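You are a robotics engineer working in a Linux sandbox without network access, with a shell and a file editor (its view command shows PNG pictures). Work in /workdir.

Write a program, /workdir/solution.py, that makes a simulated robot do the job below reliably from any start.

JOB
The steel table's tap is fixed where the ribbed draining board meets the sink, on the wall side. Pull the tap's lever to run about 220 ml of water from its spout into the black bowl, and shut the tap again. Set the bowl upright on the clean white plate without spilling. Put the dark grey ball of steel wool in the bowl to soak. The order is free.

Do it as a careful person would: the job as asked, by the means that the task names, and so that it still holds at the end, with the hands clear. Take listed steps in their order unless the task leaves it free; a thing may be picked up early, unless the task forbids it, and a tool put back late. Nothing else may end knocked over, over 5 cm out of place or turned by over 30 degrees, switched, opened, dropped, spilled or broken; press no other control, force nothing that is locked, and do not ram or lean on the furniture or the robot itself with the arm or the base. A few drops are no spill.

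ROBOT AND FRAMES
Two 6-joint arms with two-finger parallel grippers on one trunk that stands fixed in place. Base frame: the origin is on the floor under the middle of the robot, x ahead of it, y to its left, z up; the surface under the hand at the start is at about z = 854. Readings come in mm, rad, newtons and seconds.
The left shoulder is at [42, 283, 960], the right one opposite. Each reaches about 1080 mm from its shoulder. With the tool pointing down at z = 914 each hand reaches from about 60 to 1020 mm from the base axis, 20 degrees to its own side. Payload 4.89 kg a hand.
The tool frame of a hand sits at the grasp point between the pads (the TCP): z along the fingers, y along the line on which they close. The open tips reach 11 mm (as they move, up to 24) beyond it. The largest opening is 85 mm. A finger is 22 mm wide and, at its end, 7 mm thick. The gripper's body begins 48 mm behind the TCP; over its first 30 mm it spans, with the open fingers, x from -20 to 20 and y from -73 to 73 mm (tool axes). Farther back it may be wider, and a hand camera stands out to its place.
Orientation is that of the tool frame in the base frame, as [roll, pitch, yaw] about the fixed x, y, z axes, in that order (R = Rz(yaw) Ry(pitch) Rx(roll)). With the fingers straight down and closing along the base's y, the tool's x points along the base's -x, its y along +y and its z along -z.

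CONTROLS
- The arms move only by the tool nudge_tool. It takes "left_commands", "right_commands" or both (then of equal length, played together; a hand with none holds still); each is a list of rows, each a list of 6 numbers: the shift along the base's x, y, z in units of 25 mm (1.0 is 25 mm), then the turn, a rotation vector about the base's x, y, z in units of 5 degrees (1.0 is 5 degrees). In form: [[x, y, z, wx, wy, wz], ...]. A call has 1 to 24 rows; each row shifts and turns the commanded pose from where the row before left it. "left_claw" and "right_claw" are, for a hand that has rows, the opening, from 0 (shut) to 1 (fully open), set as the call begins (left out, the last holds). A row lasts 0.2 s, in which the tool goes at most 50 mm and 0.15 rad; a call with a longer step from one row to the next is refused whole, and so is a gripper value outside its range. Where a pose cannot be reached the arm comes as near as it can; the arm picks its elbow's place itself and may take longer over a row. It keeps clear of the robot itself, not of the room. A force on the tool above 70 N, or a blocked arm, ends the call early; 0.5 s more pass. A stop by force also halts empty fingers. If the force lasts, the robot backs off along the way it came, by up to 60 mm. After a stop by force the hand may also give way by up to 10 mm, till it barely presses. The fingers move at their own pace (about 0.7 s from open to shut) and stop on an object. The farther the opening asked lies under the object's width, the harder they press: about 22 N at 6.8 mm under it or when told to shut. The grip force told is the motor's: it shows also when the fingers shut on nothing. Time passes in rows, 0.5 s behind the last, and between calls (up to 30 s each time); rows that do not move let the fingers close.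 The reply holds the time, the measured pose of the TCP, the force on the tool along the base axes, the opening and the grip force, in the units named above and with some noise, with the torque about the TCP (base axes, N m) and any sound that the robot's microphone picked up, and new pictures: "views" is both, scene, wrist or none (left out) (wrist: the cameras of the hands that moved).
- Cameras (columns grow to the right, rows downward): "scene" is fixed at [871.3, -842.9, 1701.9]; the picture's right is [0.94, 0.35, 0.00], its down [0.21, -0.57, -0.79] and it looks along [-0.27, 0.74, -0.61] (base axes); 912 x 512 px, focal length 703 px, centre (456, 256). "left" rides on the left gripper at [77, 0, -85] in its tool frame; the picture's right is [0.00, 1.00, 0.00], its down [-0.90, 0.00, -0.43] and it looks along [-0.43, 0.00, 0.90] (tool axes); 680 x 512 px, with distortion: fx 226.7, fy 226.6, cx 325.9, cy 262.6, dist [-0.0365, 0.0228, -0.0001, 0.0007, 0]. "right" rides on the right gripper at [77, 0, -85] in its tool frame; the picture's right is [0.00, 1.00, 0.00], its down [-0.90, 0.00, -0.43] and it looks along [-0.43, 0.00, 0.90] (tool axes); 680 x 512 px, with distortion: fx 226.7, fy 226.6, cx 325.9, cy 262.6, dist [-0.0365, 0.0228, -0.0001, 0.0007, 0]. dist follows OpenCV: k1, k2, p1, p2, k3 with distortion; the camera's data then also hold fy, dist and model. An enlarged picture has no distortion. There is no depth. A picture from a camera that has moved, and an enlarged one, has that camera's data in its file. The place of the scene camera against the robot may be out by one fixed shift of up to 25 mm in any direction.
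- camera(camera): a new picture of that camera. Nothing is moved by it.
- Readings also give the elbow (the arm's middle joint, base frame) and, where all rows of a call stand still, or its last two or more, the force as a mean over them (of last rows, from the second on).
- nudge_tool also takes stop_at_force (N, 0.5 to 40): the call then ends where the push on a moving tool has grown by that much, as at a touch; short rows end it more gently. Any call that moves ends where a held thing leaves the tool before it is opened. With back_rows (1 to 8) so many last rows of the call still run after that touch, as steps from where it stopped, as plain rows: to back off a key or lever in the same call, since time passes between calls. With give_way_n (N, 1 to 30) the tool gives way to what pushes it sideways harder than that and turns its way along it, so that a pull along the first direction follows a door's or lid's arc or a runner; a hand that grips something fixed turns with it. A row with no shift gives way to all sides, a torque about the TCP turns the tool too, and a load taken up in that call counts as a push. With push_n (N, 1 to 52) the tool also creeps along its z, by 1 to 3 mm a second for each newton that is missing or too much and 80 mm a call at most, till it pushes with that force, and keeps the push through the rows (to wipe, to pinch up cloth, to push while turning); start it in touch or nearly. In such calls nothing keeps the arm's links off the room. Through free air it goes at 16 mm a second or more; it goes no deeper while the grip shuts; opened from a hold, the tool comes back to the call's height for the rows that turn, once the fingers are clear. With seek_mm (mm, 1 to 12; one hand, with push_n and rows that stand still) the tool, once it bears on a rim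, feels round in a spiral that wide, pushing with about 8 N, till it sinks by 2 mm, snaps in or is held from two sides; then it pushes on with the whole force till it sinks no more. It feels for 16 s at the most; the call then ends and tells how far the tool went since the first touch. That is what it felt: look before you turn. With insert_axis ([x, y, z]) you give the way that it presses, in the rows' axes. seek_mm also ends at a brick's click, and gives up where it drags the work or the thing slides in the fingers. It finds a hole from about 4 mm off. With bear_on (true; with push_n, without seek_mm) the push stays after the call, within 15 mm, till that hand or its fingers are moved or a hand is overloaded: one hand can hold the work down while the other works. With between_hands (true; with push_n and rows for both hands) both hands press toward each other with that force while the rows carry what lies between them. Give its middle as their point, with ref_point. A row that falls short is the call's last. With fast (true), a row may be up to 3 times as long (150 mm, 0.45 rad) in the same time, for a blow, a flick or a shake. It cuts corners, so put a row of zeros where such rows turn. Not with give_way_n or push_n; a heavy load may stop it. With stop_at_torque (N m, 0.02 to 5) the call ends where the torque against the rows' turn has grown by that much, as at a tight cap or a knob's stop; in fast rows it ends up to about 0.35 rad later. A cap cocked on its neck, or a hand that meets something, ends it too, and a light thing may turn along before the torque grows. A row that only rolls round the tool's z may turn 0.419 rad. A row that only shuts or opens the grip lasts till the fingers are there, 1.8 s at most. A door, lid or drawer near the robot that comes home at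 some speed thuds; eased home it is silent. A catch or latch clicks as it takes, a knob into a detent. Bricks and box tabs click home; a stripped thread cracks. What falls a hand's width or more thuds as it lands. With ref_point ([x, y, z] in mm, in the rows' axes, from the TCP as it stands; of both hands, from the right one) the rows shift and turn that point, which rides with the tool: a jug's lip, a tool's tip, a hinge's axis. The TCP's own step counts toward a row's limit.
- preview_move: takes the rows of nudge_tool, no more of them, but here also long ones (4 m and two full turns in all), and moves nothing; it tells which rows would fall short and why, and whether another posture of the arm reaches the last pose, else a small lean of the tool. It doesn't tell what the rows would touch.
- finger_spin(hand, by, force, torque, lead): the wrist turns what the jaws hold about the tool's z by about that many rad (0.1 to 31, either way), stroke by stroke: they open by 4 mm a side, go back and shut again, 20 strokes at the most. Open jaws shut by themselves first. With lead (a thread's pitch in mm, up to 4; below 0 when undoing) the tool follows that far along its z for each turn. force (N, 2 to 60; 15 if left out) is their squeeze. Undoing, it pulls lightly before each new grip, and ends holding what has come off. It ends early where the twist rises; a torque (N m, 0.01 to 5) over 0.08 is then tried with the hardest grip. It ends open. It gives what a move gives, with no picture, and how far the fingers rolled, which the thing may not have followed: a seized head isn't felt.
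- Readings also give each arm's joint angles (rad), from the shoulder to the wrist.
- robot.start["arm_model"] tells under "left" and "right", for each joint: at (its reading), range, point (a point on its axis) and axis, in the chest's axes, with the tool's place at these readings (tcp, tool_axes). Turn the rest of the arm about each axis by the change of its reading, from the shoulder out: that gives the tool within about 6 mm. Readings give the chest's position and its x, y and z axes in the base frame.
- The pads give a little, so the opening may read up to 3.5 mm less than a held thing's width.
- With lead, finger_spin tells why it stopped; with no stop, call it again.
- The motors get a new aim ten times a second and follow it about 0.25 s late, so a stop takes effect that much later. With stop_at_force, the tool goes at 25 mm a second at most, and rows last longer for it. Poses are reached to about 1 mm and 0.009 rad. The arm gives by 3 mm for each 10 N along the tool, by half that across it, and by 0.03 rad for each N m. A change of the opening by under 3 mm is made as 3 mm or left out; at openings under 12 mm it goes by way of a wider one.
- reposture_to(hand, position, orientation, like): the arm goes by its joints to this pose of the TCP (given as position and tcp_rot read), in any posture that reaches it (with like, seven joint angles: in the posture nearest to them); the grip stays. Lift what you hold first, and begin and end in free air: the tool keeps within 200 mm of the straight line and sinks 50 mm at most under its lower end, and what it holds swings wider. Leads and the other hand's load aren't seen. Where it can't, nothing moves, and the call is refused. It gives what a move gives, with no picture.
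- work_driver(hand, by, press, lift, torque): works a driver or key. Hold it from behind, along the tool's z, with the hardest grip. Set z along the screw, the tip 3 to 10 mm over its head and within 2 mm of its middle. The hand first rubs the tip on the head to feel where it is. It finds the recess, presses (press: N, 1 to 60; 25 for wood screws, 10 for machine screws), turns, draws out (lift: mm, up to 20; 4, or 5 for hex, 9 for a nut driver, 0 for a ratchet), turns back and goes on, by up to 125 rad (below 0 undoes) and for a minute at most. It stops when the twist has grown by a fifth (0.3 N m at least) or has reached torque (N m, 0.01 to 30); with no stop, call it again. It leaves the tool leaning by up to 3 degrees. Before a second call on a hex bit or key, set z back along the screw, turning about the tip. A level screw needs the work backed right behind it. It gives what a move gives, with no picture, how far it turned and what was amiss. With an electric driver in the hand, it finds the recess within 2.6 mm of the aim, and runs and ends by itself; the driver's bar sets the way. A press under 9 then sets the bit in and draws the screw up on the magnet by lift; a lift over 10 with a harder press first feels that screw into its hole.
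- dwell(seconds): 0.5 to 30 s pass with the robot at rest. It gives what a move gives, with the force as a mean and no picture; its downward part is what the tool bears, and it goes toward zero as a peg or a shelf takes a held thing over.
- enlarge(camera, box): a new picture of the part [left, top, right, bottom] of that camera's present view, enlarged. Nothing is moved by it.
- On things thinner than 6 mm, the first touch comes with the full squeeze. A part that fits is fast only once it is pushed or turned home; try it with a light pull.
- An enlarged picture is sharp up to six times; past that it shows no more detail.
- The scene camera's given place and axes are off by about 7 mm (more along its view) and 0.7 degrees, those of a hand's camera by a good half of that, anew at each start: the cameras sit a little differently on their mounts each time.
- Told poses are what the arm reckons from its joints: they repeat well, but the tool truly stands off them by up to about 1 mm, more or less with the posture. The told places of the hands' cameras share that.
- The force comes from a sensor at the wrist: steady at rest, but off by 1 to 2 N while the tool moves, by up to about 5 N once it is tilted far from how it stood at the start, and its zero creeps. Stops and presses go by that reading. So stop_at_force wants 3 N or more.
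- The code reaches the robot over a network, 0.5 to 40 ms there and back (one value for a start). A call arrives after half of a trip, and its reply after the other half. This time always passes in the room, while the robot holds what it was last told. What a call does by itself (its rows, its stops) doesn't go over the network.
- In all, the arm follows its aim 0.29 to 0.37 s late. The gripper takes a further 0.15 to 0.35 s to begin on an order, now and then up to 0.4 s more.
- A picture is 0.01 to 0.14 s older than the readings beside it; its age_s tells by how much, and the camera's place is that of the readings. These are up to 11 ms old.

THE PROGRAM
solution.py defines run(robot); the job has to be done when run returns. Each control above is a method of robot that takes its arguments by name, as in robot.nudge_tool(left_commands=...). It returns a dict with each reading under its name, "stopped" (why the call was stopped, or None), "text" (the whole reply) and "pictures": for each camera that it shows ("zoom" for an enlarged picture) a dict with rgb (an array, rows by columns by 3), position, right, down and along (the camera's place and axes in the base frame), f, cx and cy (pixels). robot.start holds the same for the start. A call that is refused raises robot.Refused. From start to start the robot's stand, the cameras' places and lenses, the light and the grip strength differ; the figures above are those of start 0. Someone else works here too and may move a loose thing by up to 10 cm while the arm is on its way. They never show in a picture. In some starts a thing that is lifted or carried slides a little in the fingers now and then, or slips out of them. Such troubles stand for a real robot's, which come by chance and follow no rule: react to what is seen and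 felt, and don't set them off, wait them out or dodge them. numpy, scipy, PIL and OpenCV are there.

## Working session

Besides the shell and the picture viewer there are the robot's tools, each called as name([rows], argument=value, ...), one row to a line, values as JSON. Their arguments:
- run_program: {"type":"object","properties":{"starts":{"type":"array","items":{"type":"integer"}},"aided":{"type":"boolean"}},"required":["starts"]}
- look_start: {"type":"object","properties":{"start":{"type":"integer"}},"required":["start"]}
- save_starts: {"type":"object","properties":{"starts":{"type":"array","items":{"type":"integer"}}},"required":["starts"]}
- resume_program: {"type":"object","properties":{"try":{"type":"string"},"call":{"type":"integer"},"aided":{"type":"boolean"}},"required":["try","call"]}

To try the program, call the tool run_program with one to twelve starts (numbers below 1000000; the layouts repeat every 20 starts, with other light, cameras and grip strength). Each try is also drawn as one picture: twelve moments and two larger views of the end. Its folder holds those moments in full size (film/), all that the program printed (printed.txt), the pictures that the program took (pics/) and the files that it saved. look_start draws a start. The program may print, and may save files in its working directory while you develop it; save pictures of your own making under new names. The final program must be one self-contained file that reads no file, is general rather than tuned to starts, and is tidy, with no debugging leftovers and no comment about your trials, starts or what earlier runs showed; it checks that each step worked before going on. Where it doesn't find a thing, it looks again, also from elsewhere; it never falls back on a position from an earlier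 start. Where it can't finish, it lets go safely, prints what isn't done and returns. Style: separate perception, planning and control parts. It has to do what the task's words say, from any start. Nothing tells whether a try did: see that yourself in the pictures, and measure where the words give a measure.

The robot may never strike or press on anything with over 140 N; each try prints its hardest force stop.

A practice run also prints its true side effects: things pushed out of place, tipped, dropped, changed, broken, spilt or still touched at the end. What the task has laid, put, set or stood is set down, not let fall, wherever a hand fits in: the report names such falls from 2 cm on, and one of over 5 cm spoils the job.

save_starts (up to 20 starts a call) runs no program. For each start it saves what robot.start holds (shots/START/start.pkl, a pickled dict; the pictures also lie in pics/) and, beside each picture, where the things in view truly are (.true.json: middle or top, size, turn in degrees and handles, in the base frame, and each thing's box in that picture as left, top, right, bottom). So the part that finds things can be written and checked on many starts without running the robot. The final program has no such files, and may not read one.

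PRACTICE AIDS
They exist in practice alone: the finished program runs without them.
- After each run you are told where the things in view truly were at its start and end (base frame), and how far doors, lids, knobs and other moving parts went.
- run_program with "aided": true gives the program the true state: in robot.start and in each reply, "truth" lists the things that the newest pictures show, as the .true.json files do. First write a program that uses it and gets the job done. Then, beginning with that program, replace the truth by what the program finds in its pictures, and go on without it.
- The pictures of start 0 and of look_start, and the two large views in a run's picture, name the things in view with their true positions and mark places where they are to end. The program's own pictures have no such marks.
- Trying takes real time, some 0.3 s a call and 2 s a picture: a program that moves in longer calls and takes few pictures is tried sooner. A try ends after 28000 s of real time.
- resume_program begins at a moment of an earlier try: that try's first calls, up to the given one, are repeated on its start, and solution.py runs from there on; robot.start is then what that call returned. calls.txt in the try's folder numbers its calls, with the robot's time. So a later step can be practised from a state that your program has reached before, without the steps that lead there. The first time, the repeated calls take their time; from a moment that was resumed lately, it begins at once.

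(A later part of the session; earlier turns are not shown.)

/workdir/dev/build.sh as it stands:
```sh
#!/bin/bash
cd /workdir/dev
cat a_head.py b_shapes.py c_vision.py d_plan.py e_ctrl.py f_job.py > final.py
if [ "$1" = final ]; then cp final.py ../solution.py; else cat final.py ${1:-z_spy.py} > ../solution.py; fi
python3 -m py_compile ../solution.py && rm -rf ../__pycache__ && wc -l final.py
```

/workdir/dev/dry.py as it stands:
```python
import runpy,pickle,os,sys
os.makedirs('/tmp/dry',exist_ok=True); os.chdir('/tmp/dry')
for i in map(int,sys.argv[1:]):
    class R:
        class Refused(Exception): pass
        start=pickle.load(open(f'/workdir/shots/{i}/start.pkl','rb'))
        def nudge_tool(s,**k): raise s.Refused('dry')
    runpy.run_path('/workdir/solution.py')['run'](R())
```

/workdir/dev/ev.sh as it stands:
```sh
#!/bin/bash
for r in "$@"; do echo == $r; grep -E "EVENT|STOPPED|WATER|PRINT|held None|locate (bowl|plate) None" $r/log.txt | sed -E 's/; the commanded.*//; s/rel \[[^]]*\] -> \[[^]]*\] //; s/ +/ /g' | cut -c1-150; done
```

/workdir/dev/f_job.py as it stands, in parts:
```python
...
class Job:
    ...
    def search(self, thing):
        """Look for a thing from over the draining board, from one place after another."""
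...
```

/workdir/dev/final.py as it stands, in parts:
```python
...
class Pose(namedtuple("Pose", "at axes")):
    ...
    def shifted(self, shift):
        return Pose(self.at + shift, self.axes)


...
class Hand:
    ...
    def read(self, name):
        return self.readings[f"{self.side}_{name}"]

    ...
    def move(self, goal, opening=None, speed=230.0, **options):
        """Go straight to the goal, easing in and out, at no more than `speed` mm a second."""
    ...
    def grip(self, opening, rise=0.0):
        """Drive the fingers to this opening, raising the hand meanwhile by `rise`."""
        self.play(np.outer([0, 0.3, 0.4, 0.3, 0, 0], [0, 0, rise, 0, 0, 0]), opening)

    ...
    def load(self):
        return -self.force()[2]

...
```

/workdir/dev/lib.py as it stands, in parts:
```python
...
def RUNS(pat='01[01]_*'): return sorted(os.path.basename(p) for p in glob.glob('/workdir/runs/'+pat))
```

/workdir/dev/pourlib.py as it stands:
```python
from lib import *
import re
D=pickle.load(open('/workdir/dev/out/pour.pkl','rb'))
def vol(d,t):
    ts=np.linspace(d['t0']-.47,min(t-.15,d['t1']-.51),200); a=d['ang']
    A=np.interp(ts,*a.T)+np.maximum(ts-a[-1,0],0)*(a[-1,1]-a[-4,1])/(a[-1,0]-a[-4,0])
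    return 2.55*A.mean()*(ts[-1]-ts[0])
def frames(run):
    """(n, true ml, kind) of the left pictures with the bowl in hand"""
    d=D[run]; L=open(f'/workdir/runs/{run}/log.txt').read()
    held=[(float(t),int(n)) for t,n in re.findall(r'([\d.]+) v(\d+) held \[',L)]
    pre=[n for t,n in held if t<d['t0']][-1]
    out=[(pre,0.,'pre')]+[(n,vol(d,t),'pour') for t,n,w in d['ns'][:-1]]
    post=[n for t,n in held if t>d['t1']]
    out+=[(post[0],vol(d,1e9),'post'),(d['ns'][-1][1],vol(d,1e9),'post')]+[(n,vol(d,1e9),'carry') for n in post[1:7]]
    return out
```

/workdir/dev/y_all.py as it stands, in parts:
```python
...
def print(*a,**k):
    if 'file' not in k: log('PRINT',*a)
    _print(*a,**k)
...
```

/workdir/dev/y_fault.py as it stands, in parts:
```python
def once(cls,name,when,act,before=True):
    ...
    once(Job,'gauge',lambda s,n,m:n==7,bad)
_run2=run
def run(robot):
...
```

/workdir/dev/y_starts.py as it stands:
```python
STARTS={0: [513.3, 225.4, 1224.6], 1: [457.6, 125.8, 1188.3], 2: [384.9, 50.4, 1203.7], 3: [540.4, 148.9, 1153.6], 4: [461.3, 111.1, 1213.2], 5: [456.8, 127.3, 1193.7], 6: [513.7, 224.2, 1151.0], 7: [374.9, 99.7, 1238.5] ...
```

run_program(starts=[13,32,33,34,35,36,37,38,39,40,41,42], aided=true)

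```text
start 13: the program ran to its end; ended at 380 s after 272 calls; force stops 0; side effects: none; picture: runs/020_start13/film.png
truly, at the start (base frame, mm): plastic bowl middle [660.0, -50.0, 887.0], turned -90.0 degrees; side plate middle [790.0, -190.0, 864.0], turned -90.0 degrees; steel scourer middle [570.0, -240.0, 871.0], turned -90.0 degrees; paint flake middle [579.0, -162.0, 856.0], turned -69.0 degrees; plastic scraper middle [664.0, -372.0, 864.0], turned -74.0 degrees; spray button middle [734.0, 187.0, 1018.0], slid to -0.0 (shut 0.0, open 3.0); paint flake middle [642.0, -166.0, 861.0], turned -16.0 degrees; paint flake middle [581.0, -68.0, 853.0], turned -94.0 degrees; spray spout middle [821.0, 119.0, 1171.0], turned to -0.0 degrees (shut 0.0, open 75.0); small ladle middle [713.0, -405.0, 883.0], turned -72.0 degrees
truly, at the end (base frame, mm): plastic bowl middle [788.0, -192.0, 893.0], turned -86.0 degrees; side plate middle [790.0, -190.0, 864.0], turned -90.0 degrees; steel scourer middle [786.0, -193.0, 901.0], turned -92.0 degrees; small ladle middle [713.0, -405.0, 883.0], turned -72.0 degrees; plastic scraper middle [664.0, -372.0, 864.0], turned -74.0 degrees; spray button middle [734.0, 187.0, 1018.0], slid to -0.0 (shut 0.0, open 3.0); large ladle middle [774.0, -427.0, 891.0], turned -72.0 degrees; spray head middle [980.0, -385.0, 1013.0], turned -90.0 degrees; spray bottle middle [980.0, -374.0, 983.0], turned -90.0 degrees; spray spout middle [821.0, 119.0, 1171.0], turned to -0.0 degrees (shut 0.0, open 75.0); paint flake middle [642.0, -166.0, 861.0], turned -16.0 degrees; paint flake middle [579.0, -162.0, 856.0], turned -69.0 degrees; paint flake middle [581.0, -68.0, 853.0], turned -94.0 degrees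; tap lever middle [855.0, 36.0, 949.0], turned to 0.0 degrees (shut 0.0, open 24.0)
truly, parts that move: spray button slides from 0 (shut) to 3 (open) mm: -0 at the start, -0 to -0 on the way, -0 at the end; spray spout turns from 0 (shut) to 75 (open) degrees: -0 at the start, -0 to -0 on the way, -0 at the end; tap lever turns from 0 (shut) to 24 (open) degrees: -0 at the start, -0 to 6.6 on the way, 0 at the end
scenario F
Mishap: injected.
water 226 flow 17.6
Mishap: injected 2.
Done.

start 32: the program ran to its end; ended at 213 s after 165 calls; force stops 0; side effects: none; picture: runs/020_start32/film.png
truly, at the start (base frame, mm): plastic bowl middle [610.0, -100.0, 887.0], turned -90.0 degrees; side plate middle [740.0, -240.0, 864.0], turned -90.0 degrees; steel scourer middle [520.0, -290.0, 871.0], turned -90.0 degrees; spray button middle [684.0, 137.0, 1018.0], slid to -0.0 (shut 0.0, open 3.0); spray spout middle [771.0, 69.0, 1171.0], turned to -0.0 degrees (shut 0.0, open 75.0); paint flake middle [425.0, 95.0, 851.0], turned -30.0 degrees; paint flake middle [529.0, -212.0, 856.0], turned -69.0 degrees; paint flake middle [592.0, -216.0, 861.0], turned -16.0 degrees; plastic scraper middle [614.0, -421.0, 864.0], turned -74.0 degrees; paint flake middle [531.0, -118.0, 853.0], turned -94.0 degrees; tap lever middle [805.0, -14.0, 949.0], turned to -0.0 degrees (shut 0.0, open 24.0); small ladle middle [663.0, -455.0, 883.0], turned -72.0 degrees
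truly, at the end (base frame, mm): plastic bowl middle [738.0, -241.0, 893.0], turned -87.0 degrees; side plate middle [740.0, -240.0, 864.0], turned -90.0 degrees; steel scourer middle [736.0, -241.0, 901.0], turned -91.0 degrees; small ladle middle [663.0, -455.0, 883.0], turned -72.0 degrees; plastic scraper middle [614.0, -421.0, 864.0], turned -74.0 degrees; spray button middle [684.0, 137.0, 1018.0], slid to -0.0 (shut 0.0, open 3.0); large ladle middle [724.0, -477.0, 891.0], turned -72.0 degrees; spray head middle [930.0, -435.0, 1013.0], turned -90.0 degrees; spray trigger middle [930.0, -455.0, 1121.0], turned to -0.0 degrees (shut 0.0, open 20.0); spray bottle middle [930.0, -424.0, 983.0], turned -90.0 degrees; spray spout middle [771.0, 69.0, 1171.0], turned to -0.0 degrees (shut 0.0, open 75.0); paint flake middle [592.0, -216.0, 861.0], turned -16.0 degrees; paint flake middle [529.0, -212.0, 856.0], turned -69.0 degrees; paint flake middle [531.0, -118.0, 853.0], turned -94.0 degrees; tap lever middle [805.0, -14.0, 949.0], turned to 0.0 degrees (shut 0.0, open 24.0)
truly, parts that move: spray button slides from 0 (shut) to 3 (open) mm: -0 at the start, -0 to -0 on the way, -0 at the end; spray spout turns from 0 (shut) to 75 (open) degrees: -0 at the start, -0 to -0 on the way, -0 at the end; tap lever turns from 0 (shut) to 24 (open) degrees: -0 at the start, -0 to 6.6 on the way, 0 at the end; spray trigger turns from 0 (shut) to 20 (open) degrees: -0 at the start, -0 to -0 on the way, -0 at the end
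water 226 flow 16.9
Done.

start 33: the program ran to its end; ended at 247 s after 182 calls; force stops 0; side effects: none; picture: runs/020_start33/film.png
truly, at the start (base frame, mm): plastic bowl middle [660.0, -50.0, 887.0], turned -90.0 degrees; side plate middle [790.0, -190.0, 864.0], turned -90.0 degrees; steel scourer middle [570.0, -240.0, 871.0], turned -90.0 degrees; spray button middle [734.0, 187.0, 1018.0], slid to -0.0 (shut 0.0, open 3.0); spray spout middle [821.0, 119.0, 1171.0], turned to -0.0 degrees (shut 0.0, open 75.0); paint flake middle [579.0, -162.0, 856.0], turned -69.0 degrees; paint flake middle [642.0, -166.0, 861.0], turned -16.0 degrees; plastic scraper middle [664.0, -372.0, 864.0], turned -74.0 degrees; small ladle middle [713.0, -405.0, 883.0], turned -72.0 degrees
truly, at the end (base frame, mm): plastic bowl middle [788.0, -191.0, 893.0], turned -88.0 degrees; side plate middle [790.0, -190.0, 864.0], turned -90.0 degrees; steel scourer middle [785.0, -192.0, 901.0], turned -82.0 degrees; small ladle middle [713.0, -405.0, 883.0], turned -72.0 degrees; plastic scraper middle [664.0, -372.0, 864.0], turned -74.0 degrees; spray button middle [734.0, 187.0, 1018.0], slid to -0.0 (shut 0.0, open 3.0); large ladle middle [774.0, -427.0, 891.0], turned -72.0 degrees; spray head middle [980.0, -385.0, 1013.0], turned -90.0 degrees; spray bottle middle [980.0, -374.0, 983.0], turned -90.0 degrees; spray spout middle [821.0, 119.0, 1171.0], turned to -0.0 degrees (shut 0.0, open 75.0); paint flake middle [642.0, -166.0, 861.0], turned -16.0 degrees; paint flake middle [579.0, -162.0, 856.0], turned -69.0 degrees; paint flake middle [581.0, -68.0, 853.0], turned -94.0 degrees; tap lever middle [855.0, 36.0, 949.0], turned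 to -0.0 degrees (shut 0.0, open 24.0)
truly, parts that move: spray button slides from 0 (shut) to 3 (open) mm: -0 at the start, -0 to -0 on the way, -0 at the end; spray spout turns from 0 (shut) to 75 (open) degrees: -0 at the start, -0 to -0 on the way, -0 at the end; tap lever turns from 0 (shut) to 24 (open) degrees: -0 at the start, -0 to 6.6 on the way, -0 at the end; spray trigger turns from 0 (shut) to 20 (open) degrees: -0 at the start, -0 to -0 on the way, -0 at the end
water 226 flow 16.6
Mishap: the steel wool is not in the fingers.
Done.

start 34: the program ran to its end; ended at 217 s after 169 calls; force stops 0; side effects: none; picture: runs/020_start34/film.png
truly, at the start (base frame, mm): plastic bowl middle [610.0, 0.0, 887.0], turned -90.0 degrees; side plate middle [740.0, -140.0, 864.0], turned -90.0 degrees; steel scourer middle [520.0, -190.0, 871.0], turned -90.0 degrees; spray button middle [684.0, 237.0, 1018.0], slid to -0.0 (shut 0.0, open 3.0); spray spout middle [771.0, 169.0, 1171.0], turned to -0.0 degrees (shut 0.0, open 75.0); plastic scraper middle [614.0, -322.0, 864.0], turned -74.0 degrees; paint flake middle [529.0, -112.0, 856.0], turned -69.0 degrees; paint flake middle [592.0, -116.0, 861.0], turned -16.0 degrees; small ladle middle [663.0, -355.0, 883.0], turned -72.0 degrees; paint flake middle [531.0, -18.0, 853.0], turned -94.0 degrees; spray head middle [930.0, -335.0, 1013.0], turned -90.0 degrees
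truly, at the end (base frame, mm): plastic bowl middle [737.0, -140.0, 893.0], turned -88.0 degrees; side plate middle [740.0, -140.0, 864.0], turned -90.0 degrees; steel scourer middle [734.0, -141.0, 901.0], turned -91.0 degrees; small ladle middle [663.0, -355.0, 883.0], turned -72.0 degrees; plastic scraper middle [614.0, -322.0, 864.0], turned -74.0 degrees; spray button middle [684.0, 237.0, 1018.0], slid to -0.0 (shut 0.0, open 3.0); large ladle middle [724.0, -377.0, 891.0], turned -72.0 degrees; spray head middle [930.0, -335.0, 1013.0], turned -90.0 degrees; spray bottle middle [930.0, -324.0, 983.0], turned -90.0 degrees; spray spout middle [771.0, 169.0, 1171.0], turned to -0.0 degrees (shut 0.0, open 75.0); paint flake middle [592.0, -116.0, 861.0], turned -16.0 degrees; paint flake middle [529.0, -112.0, 856.0], turned -69.0 degrees; paint flake middle [531.0, -18.0, 853.0], turned -94.0 degrees; tap lever middle [805.0, 86.0, 949.0], turned to -0.0 degrees (shut 0.0, open 24.0)
truly, parts that move: spray button slides from 0 (shut) to 3 (open) mm: -0 at the start, -0 to -0 on the way, -0 at the end; spray spout turns from 0 (shut) to 75 (open) degrees: -0 at the start, -0 to -0 on the way, -0 at the end; tap lever turns from 0 (shut) to 24 (open) degrees: -0 at the start, -0 to 6 on the way, -0 at the end; spray trigger turns from 0 (shut) to 20 (open) degrees: -0 at the start, -0 to -0 on the way, -0 at the end
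water 223 flow 15.3
Done.

start 35: the program ran to its end; ended at 214 s after 166 calls; force stops 0; side effects: none; picture: runs/020_start35/film.png
truly, at the start (base frame, mm): plastic bowl middle [660.0, -100.0, 887.0], turned -90.0 degrees; side plate middle [790.0, -240.0, 864.0], turned -90.0 degrees; steel scourer middle [570.0, -290.0, 871.0], turned -90.0 degrees; spray button middle [734.0, 137.0, 1018.0], slid to -0.0 (shut 0.0, open 3.0); paint flake middle [579.0, -212.0, 856.0], turned -69.0 degrees; paint flake middle [642.0, -216.0, 861.0], turned -16.0 degrees; spray spout middle [821.0, 69.0, 1171.0], turned to -0.0 degrees (shut 0.0, open 75.0); paint flake middle [581.0, -118.0, 853.0], turned -94.0 degrees; plastic scraper middle [664.0, -422.0, 864.0], turned -74.0 degrees; small ladle middle [713.0, -455.0, 883.0], turned -72.0 degrees
truly, at the end (base frame, mm): plastic bowl middle [789.0, -240.0, 893.0], turned -88.0 degrees; side plate middle [790.0, -240.0, 864.0], turned -90.0 degrees; steel scourer middle [787.0, -242.0, 901.0], turned -90.0 degrees; small ladle middle [713.0, -455.0, 883.0], turned -72.0 degrees; plastic scraper middle [664.0, -422.0, 864.0], turned -74.0 degrees; spray button middle [734.0, 137.0, 1018.0], slid to -0.0 (shut 0.0, open 3.0); large ladle middle [774.0, -477.0, 891.0], turned -72.0 degrees; spray head middle [980.0, -435.0, 1013.0], turned -90.0 degrees; spray trigger middle [980.0, -455.0, 1121.0], turned to -0.0 degrees (shut 0.0, open 20.0); spray bottle middle [980.0, -424.0, 983.0], turned -90.0 degrees; spray spout middle [821.0, 69.0, 1171.0], turned to -0.0 degrees (shut 0.0, open 75.0); paint flake middle [642.0, -216.0, 861.0], turned -16.0 degrees; paint flake middle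 [579.0, -212.0, 856.0], turned -69.0 degrees; paint flake middle [581.0, -118.0, 853.0], turned -94.0 degrees; tap lever middle [855.0, -14.0, 949.0], turned to 0.0 degrees (shut 0.0, open 24.0)
truly, parts that move: spray button slides from 0 (shut) to 3 (open) mm: -0 at the start, -0 to -0 on the way, -0 at the end; spray spout turns from 0 (shut) to 75 (open) degrees: -0 at the start, -0 to -0 on the way, -0 at the end; tap lever turns from 0 (shut) to 24 (open) degrees: -0 at the start, -0 to 7.2 on the way, 0 at the end; spray trigger turns from 0 (shut) to 20 (open) degrees: -0 at the start, -0 to -0 on the way, -0 at the end
water 226 flow 18.1
Done.

start 36: the program ran to its end; ended at 216 s after 165 calls; force stops 0; side effects: none; picture: runs/020_start36/film.png
truly, at the start (base frame, mm): plastic bowl middle [610.0, -100.0, 887.0], turned -90.0 degrees; side plate middle [740.0, -240.0, 864.0], turned -90.0 degrees; steel scourer middle [520.0, -290.0, 871.0], turned -90.0 degrees; spray button middle [684.0, 137.0, 1018.0], slid to -0.0 (shut 0.0, open 3.0); spray spout middle [771.0, 69.0, 1171.0], turned to -0.0 degrees (shut 0.0, open 75.0); plastic scraper middle [614.0, -422.0, 864.0], turned -74.0 degrees; paint flake middle [529.0, -212.0, 856.0], turned -69.0 degrees; paint flake middle [592.0, -216.0, 861.0], turned -16.0 degrees; small ladle middle [663.0, -455.0, 883.0], turned -72.0 degrees; paint flake middle [531.0, -118.0, 853.0], turned -94.0 degrees; large ladle middle [724.0, -477.0, 891.0], turned -72.0 degrees; spray head middle [930.0, -435.0, 1013.0], turned -90.0 degrees; spray trigger middle [930.0, -455.0, 1121.0], turned to -0.0 degrees (shut 0.0, open 20.0)
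truly, at the end (base frame, mm): plastic bowl middle [738.0, -240.0, 893.0], turned -87.0 degrees; side plate middle [740.0, -240.0, 864.0], turned -90.0 degrees; steel scourer middle [735.0, -240.0, 901.0], turned -92.0 degrees; small ladle middle [663.0, -455.0, 883.0], turned -72.0 degrees; plastic scraper middle [614.0, -422.0, 864.0], turned -74.0 degrees; spray button middle [684.0, 137.0, 1018.0], slid to -0.0 (shut 0.0, open 3.0); large ladle middle [724.0, -477.0, 891.0], turned -72.0 degrees; spray head middle [930.0, -435.0, 1013.0], turned -90.0 degrees; spray trigger middle [930.0, -455.0, 1121.0], turned to -0.0 degrees (shut 0.0, open 20.0); spray bottle middle [930.0, -424.0, 983.0], turned -90.0 degrees; spray spout middle [771.0, 69.0, 1171.0], turned to -0.0 degrees (shut 0.0, open 75.0); paint flake middle [592.0, -216.0, 861.0], turned -16.0 degrees; paint flake middle [529.0, -212.0, 856.0], turned -69.0 degrees; paint flake middle [531.0, -118.0, 853.0], turned -94.0 degrees; tap lever middle [805.0, -14.0, 949.0], turned to -0.0 degrees (shut 0.0, open 24.0)
truly, parts that move: spray button slides from 0 (shut) to 3 (open) mm: -0 at the start, -0 to -0 on the way, -0 at the end; spray spout turns from 0 (shut) to 75 (open) degrees: -0 at the start, -0 to -0 on the way, -0 at the end; spray trigger turns from 0 (shut) to 20 (open) degrees: -0 at the start, -0 to -0 on the way, -0 at the end; tap lever turns from 0 (shut) to 24 (open) degrees: -0 at the start, -0 to 7.3 on the way, -0 at the end
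water 220 flow 18.5
Done.

start 37: the program ran to its end; ended at 227 s after 178 calls; force stops 0; side effects: none; picture: runs/020_start37/film.png
truly, at the start (base frame, mm): plastic bowl middle [660.0, -50.0, 887.0], turned -90.0 degrees; side plate middle [790.0, -190.0, 864.0], turned -90.0 degrees; steel scourer middle [570.0, -240.0, 871.0], turned -90.0 degrees; spray button middle [734.0, 187.0, 1018.0], slid to -0.0 (shut 0.0, open 3.0); paint flake middle [579.0, -162.0, 856.0], turned -69.0 degrees; spray spout middle [821.0, 119.0, 1171.0], turned to -0.0 degrees (shut 0.0, open 75.0); paint flake middle [642.0, -166.0, 861.0], turned -16.0 degrees; plastic scraper middle [664.0, -372.0, 864.0], turned -74.0 degrees; paint flake middle [581.0, -68.0, 853.0], turned -94.0 degrees; small ladle middle [713.0, -405.0, 883.0], turned -72.0 degrees
truly, at the end (base frame, mm): plastic bowl middle [789.0, -191.0, 893.0], turned -87.0 degrees; side plate middle [790.0, -190.0, 864.0], turned -90.0 degrees; steel scourer middle [790.0, -192.0, 901.0], turned -94.0 degrees; small ladle middle [713.0, -405.0, 883.0], turned -72.0 degrees; plastic scraper middle [664.0, -372.0, 864.0], turned -74.0 degrees; spray button middle [734.0, 187.0, 1018.0], slid to -0.0 (shut 0.0, open 3.0); large ladle middle [774.0, -427.0, 891.0], turned -72.0 degrees; spray head middle [980.0, -385.0, 1013.0], turned -90.0 degrees; spray trigger middle [980.0, -405.0, 1121.0], turned to -0.0 degrees (shut 0.0, open 20.0); spray bottle middle [980.0, -374.0, 983.0], turned -90.0 degrees; spray spout middle [821.0, 119.0, 1171.0], turned to -0.0 degrees (shut 0.0, open 75.0); paint flake middle [642.0, -166.0, 861.0], turned -16.0 degrees; paint flake middle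 [579.0, -162.0, 856.0], turned -69.0 degrees; paint flake middle [581.0, -68.0, 853.0], turned -94.0 degrees; tap lever middle [855.0, 36.0, 949.0], turned to 0.0 degrees (shut 0.0, open 24.0)
truly, parts that move: spray button slides from 0 (shut) to 3 (open) mm: -0 at the start, -0 to -0 on the way, -0 at the end; spray spout turns from 0 (shut) to 75 (open) degrees: -0 at the start, -0 to -0 on the way, -0 at the end; tap lever turns from 0 (shut) to 24 (open) degrees: -0 at the start, -0 to 6 on the way, 0 at the end; spray trigger turns from 0 (shut) to 20 (open) degrees: -0 at the start, -0 to -0 on the way, -0 at the end
water 233 flow 14.3
Done.

start 38: the program ran to its end; ended at 218 s after 169 calls; force stops 0; side effects: none; picture: runs/020_start38/film.png
truly, at the start (base frame, mm): plastic bowl middle [610.0, 0.0, 887.0], turned -90.0 degrees; side plate middle [740.0, -140.0, 864.0], turned -90.0 degrees; steel scourer middle [520.0, -190.0, 871.0], turned -90.0 degrees; spray button middle [684.0, 237.0, 1018.0], slid to -0.0 (shut 0.0, open 3.0); spray spout middle [771.0, 169.0, 1171.0], turned to -0.0 degrees (shut 0.0, open 75.0); paint flake middle [529.0, -112.0, 856.0], turned -69.0 degrees; paint flake middle [592.0, -116.0, 861.0], turned -16.0 degrees; plastic scraper middle [614.0, -322.0, 864.0], turned -74.0 degrees; paint flake middle [531.0, -18.0, 853.0], turned -94.0 degrees; small ladle middle [663.0, -355.0, 883.0], turned -72.0 degrees; paint flake middle [425.0, 195.0, 851.0], turned -30.0 degrees; tap lever middle [805.0, 86.0, 949.0], turned to -0.0 degrees (shut 0.0, open 24.0); large ladle middle [724.0, -377.0, 891.0], turned -72.0 degrees; spray head middle [930.0, -335.0, 1013.0], turned -90.0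 degrees; spray trigger middle [930.0, -355.0, 1121.0], turned to -0.0 degrees (shut 0.0, open 20.0)
truly, at the end (base frame, mm): plastic bowl middle [736.0, -138.0, 893.0], turned -87.0 degrees; side plate middle [740.0, -140.0, 864.0], turned -90.0 degrees; steel scourer middle [732.0, -140.0, 901.0], turned -91.0 degrees; small ladle middle [663.0, -355.0, 883.0], turned -72.0 degrees; plastic scraper middle [614.0, -322.0, 864.0], turned -74.0 degrees; spray button middle [684.0, 237.0, 1018.0], slid to -0.0 (shut 0.0, open 3.0); large ladle middle [724.0, -377.0, 891.0], turned -72.0 degrees; spray head middle [930.0, -335.0, 1013.0], turned -90.0 degrees; spray trigger middle [930.0, -355.0, 1121.0], turned to -0.0 degrees (shut 0.0, open 20.0); spray bottle middle [930.0, -324.0, 983.0], turned -90.0 degrees; spray spout middle [771.0, 169.0, 1171.0], turned to -0.0 degrees (shut 0.0, open 75.0); paint flake middle [592.0, -116.0, 861.0], turned -16.0 degrees; paint flake middle [529.0, -112.0, 856.0], turned -69.0 degrees; paint flake middle [531.0, -18.0, 853.0], turned -94.0 degrees; tap lever middle [805.0, 86.0, 949.0], turned to -0.0 degrees (shut 0.0, open 24.0)
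truly, parts that move: spray button slides from 0 (shut) to 3 (open) mm: -0 at the start, -0 to -0 on the way, -0 at the end; spray spout turns from 0 (shut) to 75 (open) degrees: -0 at the start, -0 to -0 on the way, -0 at the end; tap lever turns from 0 (shut) to 24 (open) degrees: -0 at the start, -0 to 6.5 on the way, -0 at the end; spray trigger turns from 0 (shut) to 20 (open) degrees: -0 at the start, -0 to -0 on the way, -0 at the end
water 229 flow 16.0
Done.

start 39: the program ran to its end; ended at 215 s after 165 calls; force stops 0; side effects: none; picture: runs/020_start39/film.png
truly, at the start (base frame, mm): plastic bowl middle [660.0, -100.0, 887.0], turned -90.0 degrees; side plate middle [790.0, -240.0, 864.0], turned -90.0 degrees; steel scourer middle [570.0, -290.0, 871.0], turned -90.0 degrees; spray button middle [734.0, 137.0, 1018.0], slid to -0.0 (shut 0.0, open 3.0); spray spout middle [821.0, 69.0, 1171.0], turned to -0.0 degrees (shut 0.0, open 75.0); paint flake middle [579.0, -212.0, 856.0], turned -69.0 degrees; paint flake middle [642.0, -216.0, 861.0], turned -16.0 degrees; plastic scraper middle [664.0, -421.0, 864.0], turned -74.0 degrees
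truly, at the end (base frame, mm): plastic bowl middle [789.0, -242.0, 893.0], turned -87.0 degrees; side plate middle [790.0, -240.0, 864.0], turned -90.0 degrees; steel scourer middle [787.0, -243.0, 900.0], turned -91.0 degrees; small ladle middle [713.0, -455.0, 883.0], turned -72.0 degrees; plastic scraper middle [664.0, -421.0, 864.0], turned -74.0 degrees; spray button middle [734.0, 137.0, 1018.0], slid to -0.0 (shut 0.0, open 3.0); large ladle middle [774.0, -477.0, 891.0], turned -72.0 degrees; spray head middle [980.0, -435.0, 1013.0], turned -90.0 degrees; spray trigger middle [980.0, -455.0, 1121.0], turned to -0.0 degrees (shut 0.0, open 20.0); spray bottle middle [980.0, -424.0, 983.0], turned -90.0 degrees; spray spout middle [821.0, 69.0, 1171.0], turned to -0.0 degrees (shut 0.0, open 75.0); paint flake middle [642.0, -216.0, 861.0], turned -16.0 degrees; paint flake middle [579.0, -212.0, 856.0], turned -69.0 degrees; paint flake middle [581.0, -118.0, 853.0], turned -94.0 degrees; tap lever middle [855.0, -14.0, 949.0], turned to -0.0 degrees (shut 0.0, open 24.0)
truly, parts that move: spray button slides from 0 (shut) to 3 (open) mm: -0 at the start, -0 to -0 on the way, -0 at the end; spray spout turns from 0 (shut) to 75 (open) degrees: -0 at the start, -0 to -0 on the way, -0 at the end; tap lever turns from 0 (shut) to 24 (open) degrees: -0 at the start, -0 to 7 on the way, -0 at the end; spray trigger turns from 0 (shut) to 20 (open) degrees: -0 at the start, -0 to -0 on the way, -0 at the end
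water 226 flow 18.1
Done.

start 40: the program ran to its end; ended at 261 s after 191 calls; force stops 0; side effects: none; picture: runs/020_start40/film.png
truly, at the start (base frame, mm): plastic bowl middle [560.0, 50.0, 887.0], turned -90.0 degrees; side plate middle [690.0, -90.0, 864.0], turned -90.0 degrees; steel scourer middle [470.0, -140.0, 871.0], turned -90.0 degrees; spray spout middle [721.0, 219.0, 1171.0], turned to -0.0 degrees (shut 0.0, open 75.0); spray button middle [634.0, 287.0, 1018.0], slid to -0.0 (shut 0.0, open 3.0); tap lever middle [755.0, 136.0, 949.0], turned to -0.0 degrees (shut 0.0, open 24.0); paint flake middle [479.0, -62.0, 856.0], turned -69.0 degrees; plastic scraper middle [564.0, -271.0, 864.0], turned -74.0 degrees; paint flake middle [542.0, -66.0, 861.0], turned -16.0 degrees; paint flake middle [481.0, 32.0, 853.0], turned -94.0 degrees; small ladle middle [613.0, -305.0, 883.0], turned -72.0 degrees
truly, at the end (base frame, mm): plastic bowl middle [687.0, -92.0, 893.0], turned -88.0 degrees; side plate middle [690.0, -90.0, 864.0], turned -90.0 degrees; steel scourer middle [687.0, -92.0, 902.0], turned -65.0 degrees; small ladle middle [613.0, -305.0, 883.0], turned -72.0 degrees; plastic scraper middle [564.0, -271.0, 864.0], turned -74.0 degrees; spray button middle [634.0, 287.0, 1018.0], slid to -0.0 (shut 0.0, open 3.0); large ladle middle [674.0, -327.0, 891.0], turned -72.0 degrees; spray head middle [880.0, -285.0, 1013.0], turned -90.0 degrees; spray trigger middle [880.0, -305.0, 1121.0], turned to -0.0 degrees (shut 0.0, open 20.0); spray bottle middle [880.0, -274.0, 983.0], turned -90.0 degrees; spray spout middle [721.0, 219.0, 1171.0], turned to -0.0 degrees (shut 0.0, open 75.0); paint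 flake middle [542.0, -66.0, 861.0], turned -16.0 degrees; paint flake middle [479.0, -62.0, 856.0], turned -69.0 degrees; paint flake middle [481.0, 32.0, 853.0], turned -94.0 degrees; tap lever middle [755.0, 136.0, 949.0], turned to -0.0 degrees (shut 0.0, open 24.0)
truly, parts that move: spray spout turns from 0 (shut) to 75 (open) degrees: -0 at the start, -0 to -0 on the way, -0 at the end; spray button slides from 0 (shut) to 3 (open) mm: -0 at the start, -0 to -0 on the way, -0 at the end; tap lever turns from 0 (shut) to 24 (open) degrees: -0 at the start, -0 to 6.5 on the way, -0 at the end; spray trigger turns from 0 (shut) to 20 (open) degrees: -0 at the start, -0 to -0 on the way, -0 at the end
water 226 flow 15.7
Mishap: the steel wool is not in the fingers.
Done.

start 41: the program ran to its end; ended at 219 s after 169 calls; force stops 0; side effects: none; picture: runs/020_start41/film.png
truly, at the start (base frame, mm): plastic bowl middle [710.0, -100.0, 887.0], turned -90.0 degrees; side plate middle [840.0, -240.0, 864.0], turned -90.0 degrees; steel scourer middle [620.0, -290.0, 871.0], turned -90.0 degrees; spray button middle [784.0, 137.0, 1018.0], slid to -0.0 (shut 0.0, open 3.0); spray spout middle [871.0, 69.0, 1171.0], turned to -0.0 degrees (shut 0.0, open 75.0); paint flake middle [629.0, -212.0, 856.0], turned -69.0 degrees; paint flake middle [692.0, -216.0, 861.0], turned -16.0 degrees; plastic scraper middle [714.0, -421.0, 864.0], turned -74.0 degrees; paint flake middle [631.0, -118.0, 853.0], turned -94.0 degrees; tap lever middle [905.0, -14.0, 949.0], turned to -0.0 degrees (shut 0.0, open 24.0)
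truly, at the end (base frame, mm): plastic bowl middle [837.0, -240.0, 893.0], turned -89.0 degrees; side plate middle [840.0, -240.0, 864.0], turned -90.0 degrees; steel scourer middle [835.0, -242.0, 901.0], turned -91.0 degrees; small ladle middle [763.0, -455.0, 883.0], turned -72.0 degrees; plastic scraper middle [714.0, -421.0, 864.0], turned -74.0 degrees; spray button middle [784.0, 137.0, 1018.0], slid to -0.0 (shut 0.0, open 3.0); large ladle middle [824.0, -477.0, 891.0], turned -72.0 degrees; spray head middle [1030.0, -435.0, 1013.0], turned -90.0 degrees; spray bottle middle [1030.0, -424.0, 983.0], turned -90.0 degrees; spray spout middle [871.0, 69.0, 1171.0], turned to -0.0 degrees (shut 0.0, open 75.0); paint flake middle [692.0, -216.0, 861.0], turned -16.0 degrees; paint flake middle [629.0, -212.0, 856.0], turned -69.0 degrees; paint flake middle [631.0, -118.0, 853.0], turned -94.0 degrees; tap lever middle [905.0, -14.0, 949.0], turned to -0.0 degrees (shut 0.0, open 24.0)
truly, parts that move: spray button slides from 0 (shut) to 3 (open) mm: -0 at the start, -0 to -0 on the way, -0 at the end; spray spout turns from 0 (shut) to 75 (open) degrees: -0 at the start, -0 to -0 on the way, -0 at the end; tap lever turns from 0 (shut) to 24 (open) degrees: -0 at the start, -0 to 6.1 on the way, -0 at the end; spray trigger turns from 0 (shut) to 20 (open) degrees: -0 at the start, -0 to -0 on the way, -0 at the end
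water 226 flow 15.6
Done.

start 42: the program ran to its end; ended at 229 s after 172 calls; force stops 0; side effects: none; picture: runs/020_start42/film.png
truly, at the start (base frame, mm): plastic bowl middle [560.0, -150.0, 887.0], turned -90.0 degrees; side plate middle [690.0, -290.0, 864.0], turned -90.0 degrees; steel scourer middle [470.0, -340.0, 871.0], turned -90.0 degrees; spray button middle [634.0, 87.0, 1018.0], slid to -0.0 (shut 0.0, open 3.0); spray spout middle [721.0, 19.0, 1171.0], turned to -0.0 degrees (shut 0.0, open 75.0); paint flake middle [542.0, -266.0, 861.0], turned -16.0 degrees; plastic scraper middle [564.0, -472.0, 864.0], turned -74.0 degrees; paint flake middle [479.0, -262.0, 856.0], turned -69.0 degrees; small ladle middle [613.0, -505.0, 883.0], turned -72.0 degrees; paint flake middle [375.0, 45.0, 851.0], turned -30.0 degrees; paint flake middle [481.0, -168.0, 853.0], turned -94.0 degrees; spray head middle [880.0, -485.0, 1013.0], turned -90.0 degrees; large ladle middle [674.0, -527.0, 891.0], turned -72.0 degrees; tap lever middle [755.0, -64.0, 949.0], turned to -0.0 degrees (shut 0.0, open 24.0); spray bottle middle [880.0, -474.0, 983.0], turned -90.0 degrees
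truly, at the end (base frame, mm): plastic bowl middle [686.0, -291.0, 893.0], turned -88.0 degrees; side plate middle [690.0, -290.0, 864.0], turned -90.0 degrees; steel scourer middle [684.0, -293.0, 901.0], turned -87.0 degrees; small ladle middle [613.0, -505.0, 883.0], turned -72.0 degrees; plastic scraper middle [564.0, -472.0, 864.0], turned -74.0 degrees; spray button middle [634.0, 87.0, 1018.0], slid to -0.0 (shut 0.0, open 3.0); large ladle middle [674.0, -527.0, 891.0], turned -72.0 degrees; spray head middle [880.0, -485.0, 1013.0], turned -90.0 degrees; spray spout middle [721.0, 19.0, 1171.0], turned to -0.0 degrees (shut 0.0, open 75.0); spray bottle middle [880.0, -474.0, 983.0], turned -90.0 degrees; paint flake middle [542.0, -266.0, 861.0], turned -16.0 degrees; paint flake middle [479.0, -262.0, 856.0], turned -69.0 degrees; paint flake middle [481.0, -168.0, 853.0], turned -94.0 degrees; tap lever middle [755.0, -64.0, 949.0], turned to -0.0 degrees (shut 0.0, open 24.0)
truly, parts that move: spray button slides from 0 (shut) to 3 (open) mm: -0 at the start, -0 to -0 on the way, -0 at the end; spray spout turns from 0 (shut) to 75 (open) degrees: -0 at the start, -0 to -0 on the way, -0 at the end; tap lever turns from 0 (shut) to 24 (open) degrees: -0 at the start, -0 to 7.8 on the way, -0 at the end; spray trigger turns from 0 (shut) to 20 (open) degrees: -0 at the start, -0 to -0 on the way, -0 at the end
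water 229 flow 19.1
Done.
```

```bash
cd /workdir/runs && ../dev/ev.sh 020_start3[2-9] 020_start4* | grep -vE "PRINT (water|Done)|WATER" ; cd ../dev; cat > x13.py <<'E'
from pourlib import *
out=[]
for run in RUNS(sys.argv[1]):
    d=f'/workdir/runs/{run}/'; L=open(d+'log.txt').read()
    lev=[float(a) for a in re.findall(r' *([\d.]+) lever ',L)]
    if len(lev)!=2: continue
    ns=[(float(t),int(n)) for t,n in re.findall(r'([\d.]+) v(\d+) water seen',L) if lev[0]<float(t)<lev[1]]
    a0=float(re.search(r' lever .*\[(\S*)\]\n',L)[1])
    ang=np.array([(lev[0],a0)]+[(t,pickle.load(open(d+'v%03d.pkl'%n,'rb'))['truth']['tap lever']['now']) for t,n in ns])
    F=[(float(t),-float(z)) for t,z in re.findall(r'([\d.]+) left force \[\S+ \S+ (\S+)\] z',L)]
    w=(np.mean([f for t,f in F if lev[1]<t<lev[1]+6])-[f for t,f in F if t<lev[0]][-1])/.00981
    out.append((vol(dict(t0=lev[0],t1=lev[1],ang=ang),1e9),w))
out=np.array(out); print('by lever',out[:,0].round(),'\nweighed',out[:,1].round(),out.mean(0),out.std(0))
E
python3 x13.py '020_*'
```

```text
== 020_start32
 121.2 EVENT plastic bowl [572. 59. 927.] -> [574. -22. 920.] tilt 2 open 2.8
== 020_start33
 187.0 EVENT steel scourer [ 570. -238. 872.] -> [ 567. -253. 871.] tilt 0 open 42.4
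 187.0 STOPPED nudge_tool stopped in row 8 (right hand): the held thing left the tool
 187.0 PRINT Mishap: the steel wool is not in the fingers.
== 020_start34
== 020_start35
 171.1 EVENT steel scourer [ 570. -290. 871.] -> [ 567. -320. 871.] tilt 0 open 85.1
== 020_start36
 185.0 EVENT steel scourer [ 520. -290. 871.] -> [ 520. -288. 874.] tilt 1 open 49.6
== 020_start37
 45.8 EVENT plastic bowl [660. -50. 887.] -> [661. -46. 887.] tilt 1 open 3.2
 134.5 EVENT plastic bowl [ 735. -146. 926.] -> [ 793. -198. 919.] tilt 3 open 2.8
 182.4 EVENT steel scourer [ 570. -240. 871.] -> [ 560. -269. 871.] tilt 0 open 85.2
== 020_start38
 189.7 EVENT steel scourer [ 520. -190. 875.] -> [ 520. -190. 956.] tilt 0 open 48.4
 198.5 EVENT steel scourer [ 732. -139. 887.] -> [ 732. -140. 901.] tilt 0 open 76.8
== 020_start39
== 020_start40
 134.6 EVENT plastic bowl [635. -44. 923.] -> [691. -94. 914.] tilt 3 open 2.8
 181.3 EVENT steel scourer [ 470. -140. 871.] -> [ 461. -169. 871.] tilt 0 open 84.7
 197.8 EVENT steel scourer [ 461. -170. 873.] -> [ 457. -161. 871.] tilt 0 open 43.8
 197.8 STOPPED nudge_tool stopped in row 8 (right hand): the held thing left the tool
 197.8 PRINT Mishap: the steel wool is not in the fingers.
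 240.4 EVENT steel scourer [687. -94. 898.] -> [687. -92. 902.] tilt 0 open 76.3
== 020_start41
== 020_start42
 123.5 EVENT plastic bowl [527. 14. 928.] -> [527. -67. 923.] tilt 1 open 2.8
 131.3 EVENT plastic bowl [ 580. -193. 928.] -> [ 638. -241. 923.] tilt 1 open 2.8
 133.8 EVENT plastic bowl [ 638. -241. 923.] -> [ 695. -292. 918.] tilt 5 open 2.8
 182.7 EVENT steel scourer [ 470. -340. 871.] -> [ 453. -373. 871.] tilt 0 open 84.8
 209.1 EVENT steel scourer [ 684. -293. 897.] -> [ 684. -293. 901.] tilt 0 open 76.4
by lever [217. 217. 220. 216. 213. 229. 223. 210. 228. 218. 222.] 
weighed [214. 220. 222. 208. 224. 226. 225. 217. 220. 227. 226.] [219.18 220.94] [5.54 5.71]
```

```bash
cd /workdir/dev && python3 - <<'E'
import re
s=open('y_fault.py').read()
s=s.replace("_run2=run","""def nudge_wool(dx,dy):
    def act(s,f,place):
        p=s.right.pose; s.right.move(p.shifted([0,0,35]),speed=110); s.right.move(p.shifted([dx,dy,35]),speed=110); s.right.grip(80); s.right.grip(46); return 'go'
    once(Job,'carry_wool',lambda s,n,p:n==1,act)
def N1(): nudge_wool(0,14)
def N2(): nudge_wool(14,20)
def N3(): nudge_wool(70,16)
def N4(): nudge_wool(40,-60)
_run2=run""")
s=re.sub(r"PLAN=\{.*\}","PLAN={0:'N1',1:'N2',2:'N3',3:'N4'}",s)
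open('y_fault.py','w').write(s)
E
cat z_spy.py y_starts.py y_fault.py > y_all.py; ./build.sh y_all.py; python3 dry.py 0 3
```

```text
1035 final.py
scenario N1
Mishap: a move of the left hand was refused: dry.
Not done: running the water into the bowl; setting the bowl on the plate; putting the steel wool in the bowl.
scenario N4
Mishap: a move of the left hand was refused: dry.
Not done: running the water into the bowl; setting the bowl on the plate; putting the steel wool in the bowl.
```

run_program(starts=[0,1,2,3], aided=true)

```text
start 0: the program ran to its end; ended at 257 s after 186 calls; force stops 0; side effects: none; picture: runs/021_start0/film.png
truly, at the start (base frame, mm): plastic bowl middle [560.0, 50.0, 887.0], turned -90.0 degrees; side plate middle [690.0, -90.0, 864.0], turned -90.0 degrees; steel scourer middle [470.0, -140.0, 871.0], turned -90.0 degrees; spray spout middle [721.0, 219.0, 1171.0], turned to -0.0 degrees (shut 0.0, open 75.0); spray button middle [634.0, 287.0, 1018.0], slid to -0.0 (shut 0.0, open 3.0); paint flake middle [479.0, -62.0, 856.0], turned -69.0 degrees; paint flake middle [542.0, -66.0, 861.0], turned -16.0 degrees; plastic scraper middle [564.0, -271.0, 864.0], turned -74.0 degrees; tap lever middle [755.0, 136.0, 949.0], turned to -0.0 degrees (shut 0.0, open 24.0); paint flake middle [481.0, 32.0, 853.0], turned -94.0 degrees; small ladle middle [613.0, -305.0, 883.0], turned -72.0 degrees
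truly, at the end (base frame, mm): plastic bowl middle [688.0, -90.0, 893.0], turned -88.0 degrees; side plate middle [690.0, -90.0, 864.0], turned -90.0 degrees; steel scourer middle [685.0, -93.0, 901.0], turned -93.0 degrees; small ladle middle [613.0, -305.0, 883.0], turned -72.0 degrees; plastic scraper middle [564.0, -271.0, 864.0], turned -74.0 degrees; spray button middle [634.0, 287.0, 1018.0], slid to -0.0 (shut 0.0, open 3.0); large ladle middle [674.0, -327.0, 891.0], turned -72.0 degrees; spray head middle [880.0, -285.0, 1013.0], turned -90.0 degrees; spray trigger middle [880.0, -305.0, 1121.0], turned to -0.0 degrees (shut 0.0, open 20.0); spray bottle middle [880.0, -274.0, 983.0], turned -90.0 degrees; spray spout middle [721.0, 219.0, 1171.0], turned to -0.0 degrees (shut 0.0, open 75.0); paint flake middle [542.0, -66.0, 861.0], turned -16.0 degrees; paint flake middle [479.0, -62.0, 856.0], turned -69.0 degrees; paint flake middle [481.0, 32.0, 853.0], turned -94.0 degrees; tap lever middle [755.0, 136.0, 949.0], turned to -0.0 degrees (shut 0.0, open 24.0)
truly, parts that move: spray spout turns from 0 (shut) to 75 (open) degrees: -0 at the start, -0 to -0 on the way, -0 at the end; spray button slides from 0 (shut) to 3 (open) mm: -0 at the start, -0 to -0 on the way, -0 at the end; tap lever turns from 0 (shut) to 24 (open) degrees: -0 at the start, -0 to 7 on the way, -0 at the end; spray trigger turns from 0 (shut) to 20 (open) degrees: -0 at the start, -0 to -0 on the way, -0 at the end
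scenario N1
water 229 flow 17.5
Mishap: the steel wool is not in the fingers.
Done.

start 1: the program ran to its end; ended at 263 s after 186 calls; force stops 0; side effects: none; picture: runs/021_start1/film.png
truly, at the start (base frame, mm): plastic bowl middle [710.0, -100.0, 887.0], turned -90.0 degrees; side plate middle [840.0, -240.0, 864.0], turned -90.0 degrees; steel scourer middle [620.0, -290.0, 871.0], turned -90.0 degrees; spray button middle [784.0, 137.0, 1018.0], slid to -0.0 (shut 0.0, open 3.0); spray spout middle [871.0, 69.0, 1171.0], turned to -0.0 degrees (shut 0.0, open 75.0); paint flake middle [629.0, -212.0, 856.0], turned -69.0 degrees; plastic scraper middle [714.0, -421.0, 864.0], turned -74.0 degrees
truly, at the end (base frame, mm): plastic bowl middle [838.0, -242.0, 893.0], turned -87.0 degrees; side plate middle [840.0, -240.0, 864.0], turned -90.0 degrees; steel scourer middle [836.0, -243.0, 901.0], turned -97.0 degrees; small ladle middle [763.0, -455.0, 883.0], turned -72.0 degrees; plastic scraper middle [714.0, -421.0, 864.0], turned -74.0 degrees; spray button middle [784.0, 137.0, 1018.0], slid to -0.0 (shut 0.0, open 3.0); large ladle middle [824.0, -477.0, 891.0], turned -72.0 degrees; spray head middle [1030.0, -435.0, 1013.0], turned -90.0 degrees; spray bottle middle [1030.0, -424.0, 983.0], turned -90.0 degrees; spray spout middle [871.0, 69.0, 1171.0], turned to -0.0 degrees (shut 0.0, open 75.0); paint flake middle [692.0, -216.0, 861.0], turned -16.0 degrees; paint flake middle [630.0, -212.0, 857.0], turned -70.0 degrees; paint flake middle [631.0, -118.0, 853.0], turned -94.0 degrees; tap lever middle [905.0, -14.0, 949.0], turned to -0.0 degrees (shut 0.0, open 24.0)
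truly, parts that move: spray button slides from 0 (shut) to 3 (open) mm: -0 at the start, -0 to -0 on the way, -0 at the end; spray spout turns from 0 (shut) to 75 (open) degrees: -0 at the start, -0 to -0 on the way, -0 at the end; tap lever turns from 0 (shut) to 24 (open) degrees: -0 at the start, -0 to 6.9 on the way, -0 at the end; spray trigger turns from 0 (shut) to 20 (open) degrees: -0 at the start, -0 to -0 on the way, -0 at the end
scenario N2
water 226 flow 17.2
Mishap: the steel wool is not in the fingers.
Done.

start 2: the program ran to its end; ended at 263 s after 188 calls; force stops 0; side effects: none; picture: runs/021_start2/film.png
truly, at the start (base frame, mm): plastic bowl middle [560.0, -150.0, 887.0], turned -90.0 degrees; side plate middle [690.0, -290.0, 864.0], turned -90.0 degrees; steel scourer middle [470.0, -340.0, 871.0], turned -90.0 degrees; spray head middle [880.0, -485.0, 1013.0], turned -90.0 degrees; spray button middle [634.0, 87.0, 1018.0], slid to -0.0 (shut 0.0, open 3.0); small ladle middle [613.0, -505.0, 883.0], turned -72.0 degrees; plastic scraper middle [564.0, -472.0, 864.0], turned -74.0 degrees; spray spout middle [721.0, 19.0, 1171.0], turned to -0.0 degrees (shut 0.0, open 75.0); large ladle middle [674.0, -527.0, 891.0], turned -72.0 degrees; spray bottle middle [880.0, -474.0, 983.0], turned -90.0 degrees; paint flake middle [542.0, -266.0, 861.0], turned -16.0 degrees; paint flake middle [481.0, -168.0, 853.0], turned -94.0 degrees; paint flake middle [479.0, -262.0, 856.0], turned -69.0 degrees
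truly, at the end (base frame, mm): plastic bowl middle [689.0, -290.0, 893.0], turned -87.0 degrees; side plate middle [690.0, -290.0, 864.0], turned -90.0 degrees; steel scourer middle [686.0, -291.0, 901.0], turned -93.0 degrees; small ladle middle [613.0, -505.0, 883.0], turned -72.0 degrees; plastic scraper middle [564.0, -472.0, 864.0], turned -74.0 degrees; spray button middle [634.0, 87.0, 1018.0], slid to -0.0 (shut 0.0, open 3.0); large ladle middle [674.0, -527.0, 891.0], turned -72.0 degrees; spray head middle [880.0, -485.0, 1013.0], turned -90.0 degrees; spray bottle middle [880.0, -474.0, 983.0], turned -90.0 degrees; spray spout middle [721.0, 19.0, 1171.0], turned to -0.0 degrees (shut 0.0, open 75.0); paint flake middle [546.0, -268.0, 860.0], turned -16.0 degrees; paint flake middle [479.0, -262.0, 856.0], turned -69.0 degrees; paint flake middle [481.0, -168.0, 853.0], turned -94.0 degrees; tap lever middle [755.0, -64.0, 949.0], turned to 0.0 degrees (shut 0.0, open 24.0)
truly, parts that move: spray button slides from 0 (shut) to 3 (open) mm: -0 at the start, -0 to -0 on the way, -0 at the end; spray spout turns from 0 (shut) to 75 (open) degrees: -0 at the start, -0 to -0 on the way, -0 at the end; tap lever turns from 0 (shut) to 24 (open) degrees: -0 at the start, -0 to 6.8 on the way, 0 at the end; spray trigger turns from 0 (shut) to 20 (open) degrees: -0 at the start, -0 to -0 on the way, -0 at the end
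scenario N3
water 229 flow 16.6
Mishap: the steel wool is not in the fingers.
Done.

start 3: the program ran to its end; ended at 350 s after 245 calls; force stops 0; side effects: none; picture: runs/021_start3/film.png
truly, at the start (base frame, mm): plastic bowl middle [610.0, -150.0, 887.0], turned -90.0 degrees; side plate middle [740.0, -290.0, 864.0], turned -90.0 degrees; steel scourer middle [520.0, -340.0, 871.0], turned -90.0 degrees; spray button middle [684.0, 87.0, 1018.0], slid to -0.0 (shut 0.0, open 3.0); spray spout middle [771.0, 19.0, 1171.0], turned to -0.0 degrees (shut 0.0, open 75.0); paint flake middle [529.0, -262.0, 856.0], turned -69.0 degrees; paint flake middle [592.0, -266.0, 861.0], turned -16.0 degrees; paint flake middle [425.0, 45.0, 851.0], turned -30.0 degrees; plastic scraper middle [614.0, -472.0, 864.0], turned -74.0 degrees; paint flake middle [531.0, -168.0, 853.0], turned -94.0 degrees; tap lever middle [805.0, -64.0, 949.0], turned to -0.0 degrees (shut 0.0, open 24.0); small ladle middle [663.0, -505.0, 883.0], turned -72.0 degrees; large ladle middle [724.0, -527.0, 891.0], turned -72.0 degrees; spray head middle [930.0, -485.0, 1013.0], turned -90.0 degrees
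truly, at the end (base frame, mm): plastic bowl middle [736.0, -290.0, 893.0], turned -87.0 degrees; side plate middle [740.0, -290.0, 864.0], turned -90.0 degrees; steel scourer middle [735.0, -289.0, 901.0], turned -87.0 degrees; small ladle middle [663.0, -505.0, 883.0], turned -72.0 degrees; plastic scraper middle [618.0, -475.0, 864.0], turned -73.0 degrees; spray button middle [684.0, 87.0, 1018.0], slid to -0.0 (shut 0.0, open 3.0); large ladle middle [724.0, -527.0, 891.0], turned -72.0 degrees; spray head middle [930.0, -485.0, 1013.0], turned -90.0 degrees; spray bottle middle [930.0, -474.0, 983.0], turned -90.0 degrees; spray spout middle [771.0, 19.0, 1171.0], turned to -0.0 degrees (shut 0.0, open 75.0); paint flake middle [592.0, -266.0, 861.0], turned -16.0 degrees; paint flake middle [529.0, -262.0, 856.0], turned -69.0 degrees; paint flake middle [531.0, -168.0, 853.0], turned -94.0 degrees; tap lever middle [805.0, -64.0, 949.0], turned to -0.0 degrees (shut 0.0, open 24.0)
truly, parts that move: spray button slides from 0 (shut) to 3 (open) mm: -0 at the start, -0 to -0 on the way, -0 at the end; spray spout turns from 0 (shut) to 75 (open) degrees: -0 at the start, -0 to -0 on the way, -0 at the end; tap lever turns from 0 (shut) to 24 (open) degrees: -0 at the start, -0 to 6.6 on the way, -0 at the end; spray trigger turns from 0 (shut) to 20 (open) degrees: -0 at the start, -0 to -0 on the way, -0 at the end
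scenario N4
water 223 flow 16.3
Mishap: the steel wool is not in the fingers.
Mishap: a move was stopped in row 7 (right hand): the force on the tool changed by as much as was asked; the commanded pose now lies on the row's line, as far along as the tool got.
Mishap: a move was stopped in row 7 (right hand): the force on the tool changed by as much as was asked; the commanded pose now lies on the row's line, as far along as the tool got.
Mishap: a move was stopped in row 8 (right hand): the force on the tool changed by as much as was asked; the commanded pose now lies on the row's line, as far along as the tool got.
Done.
```

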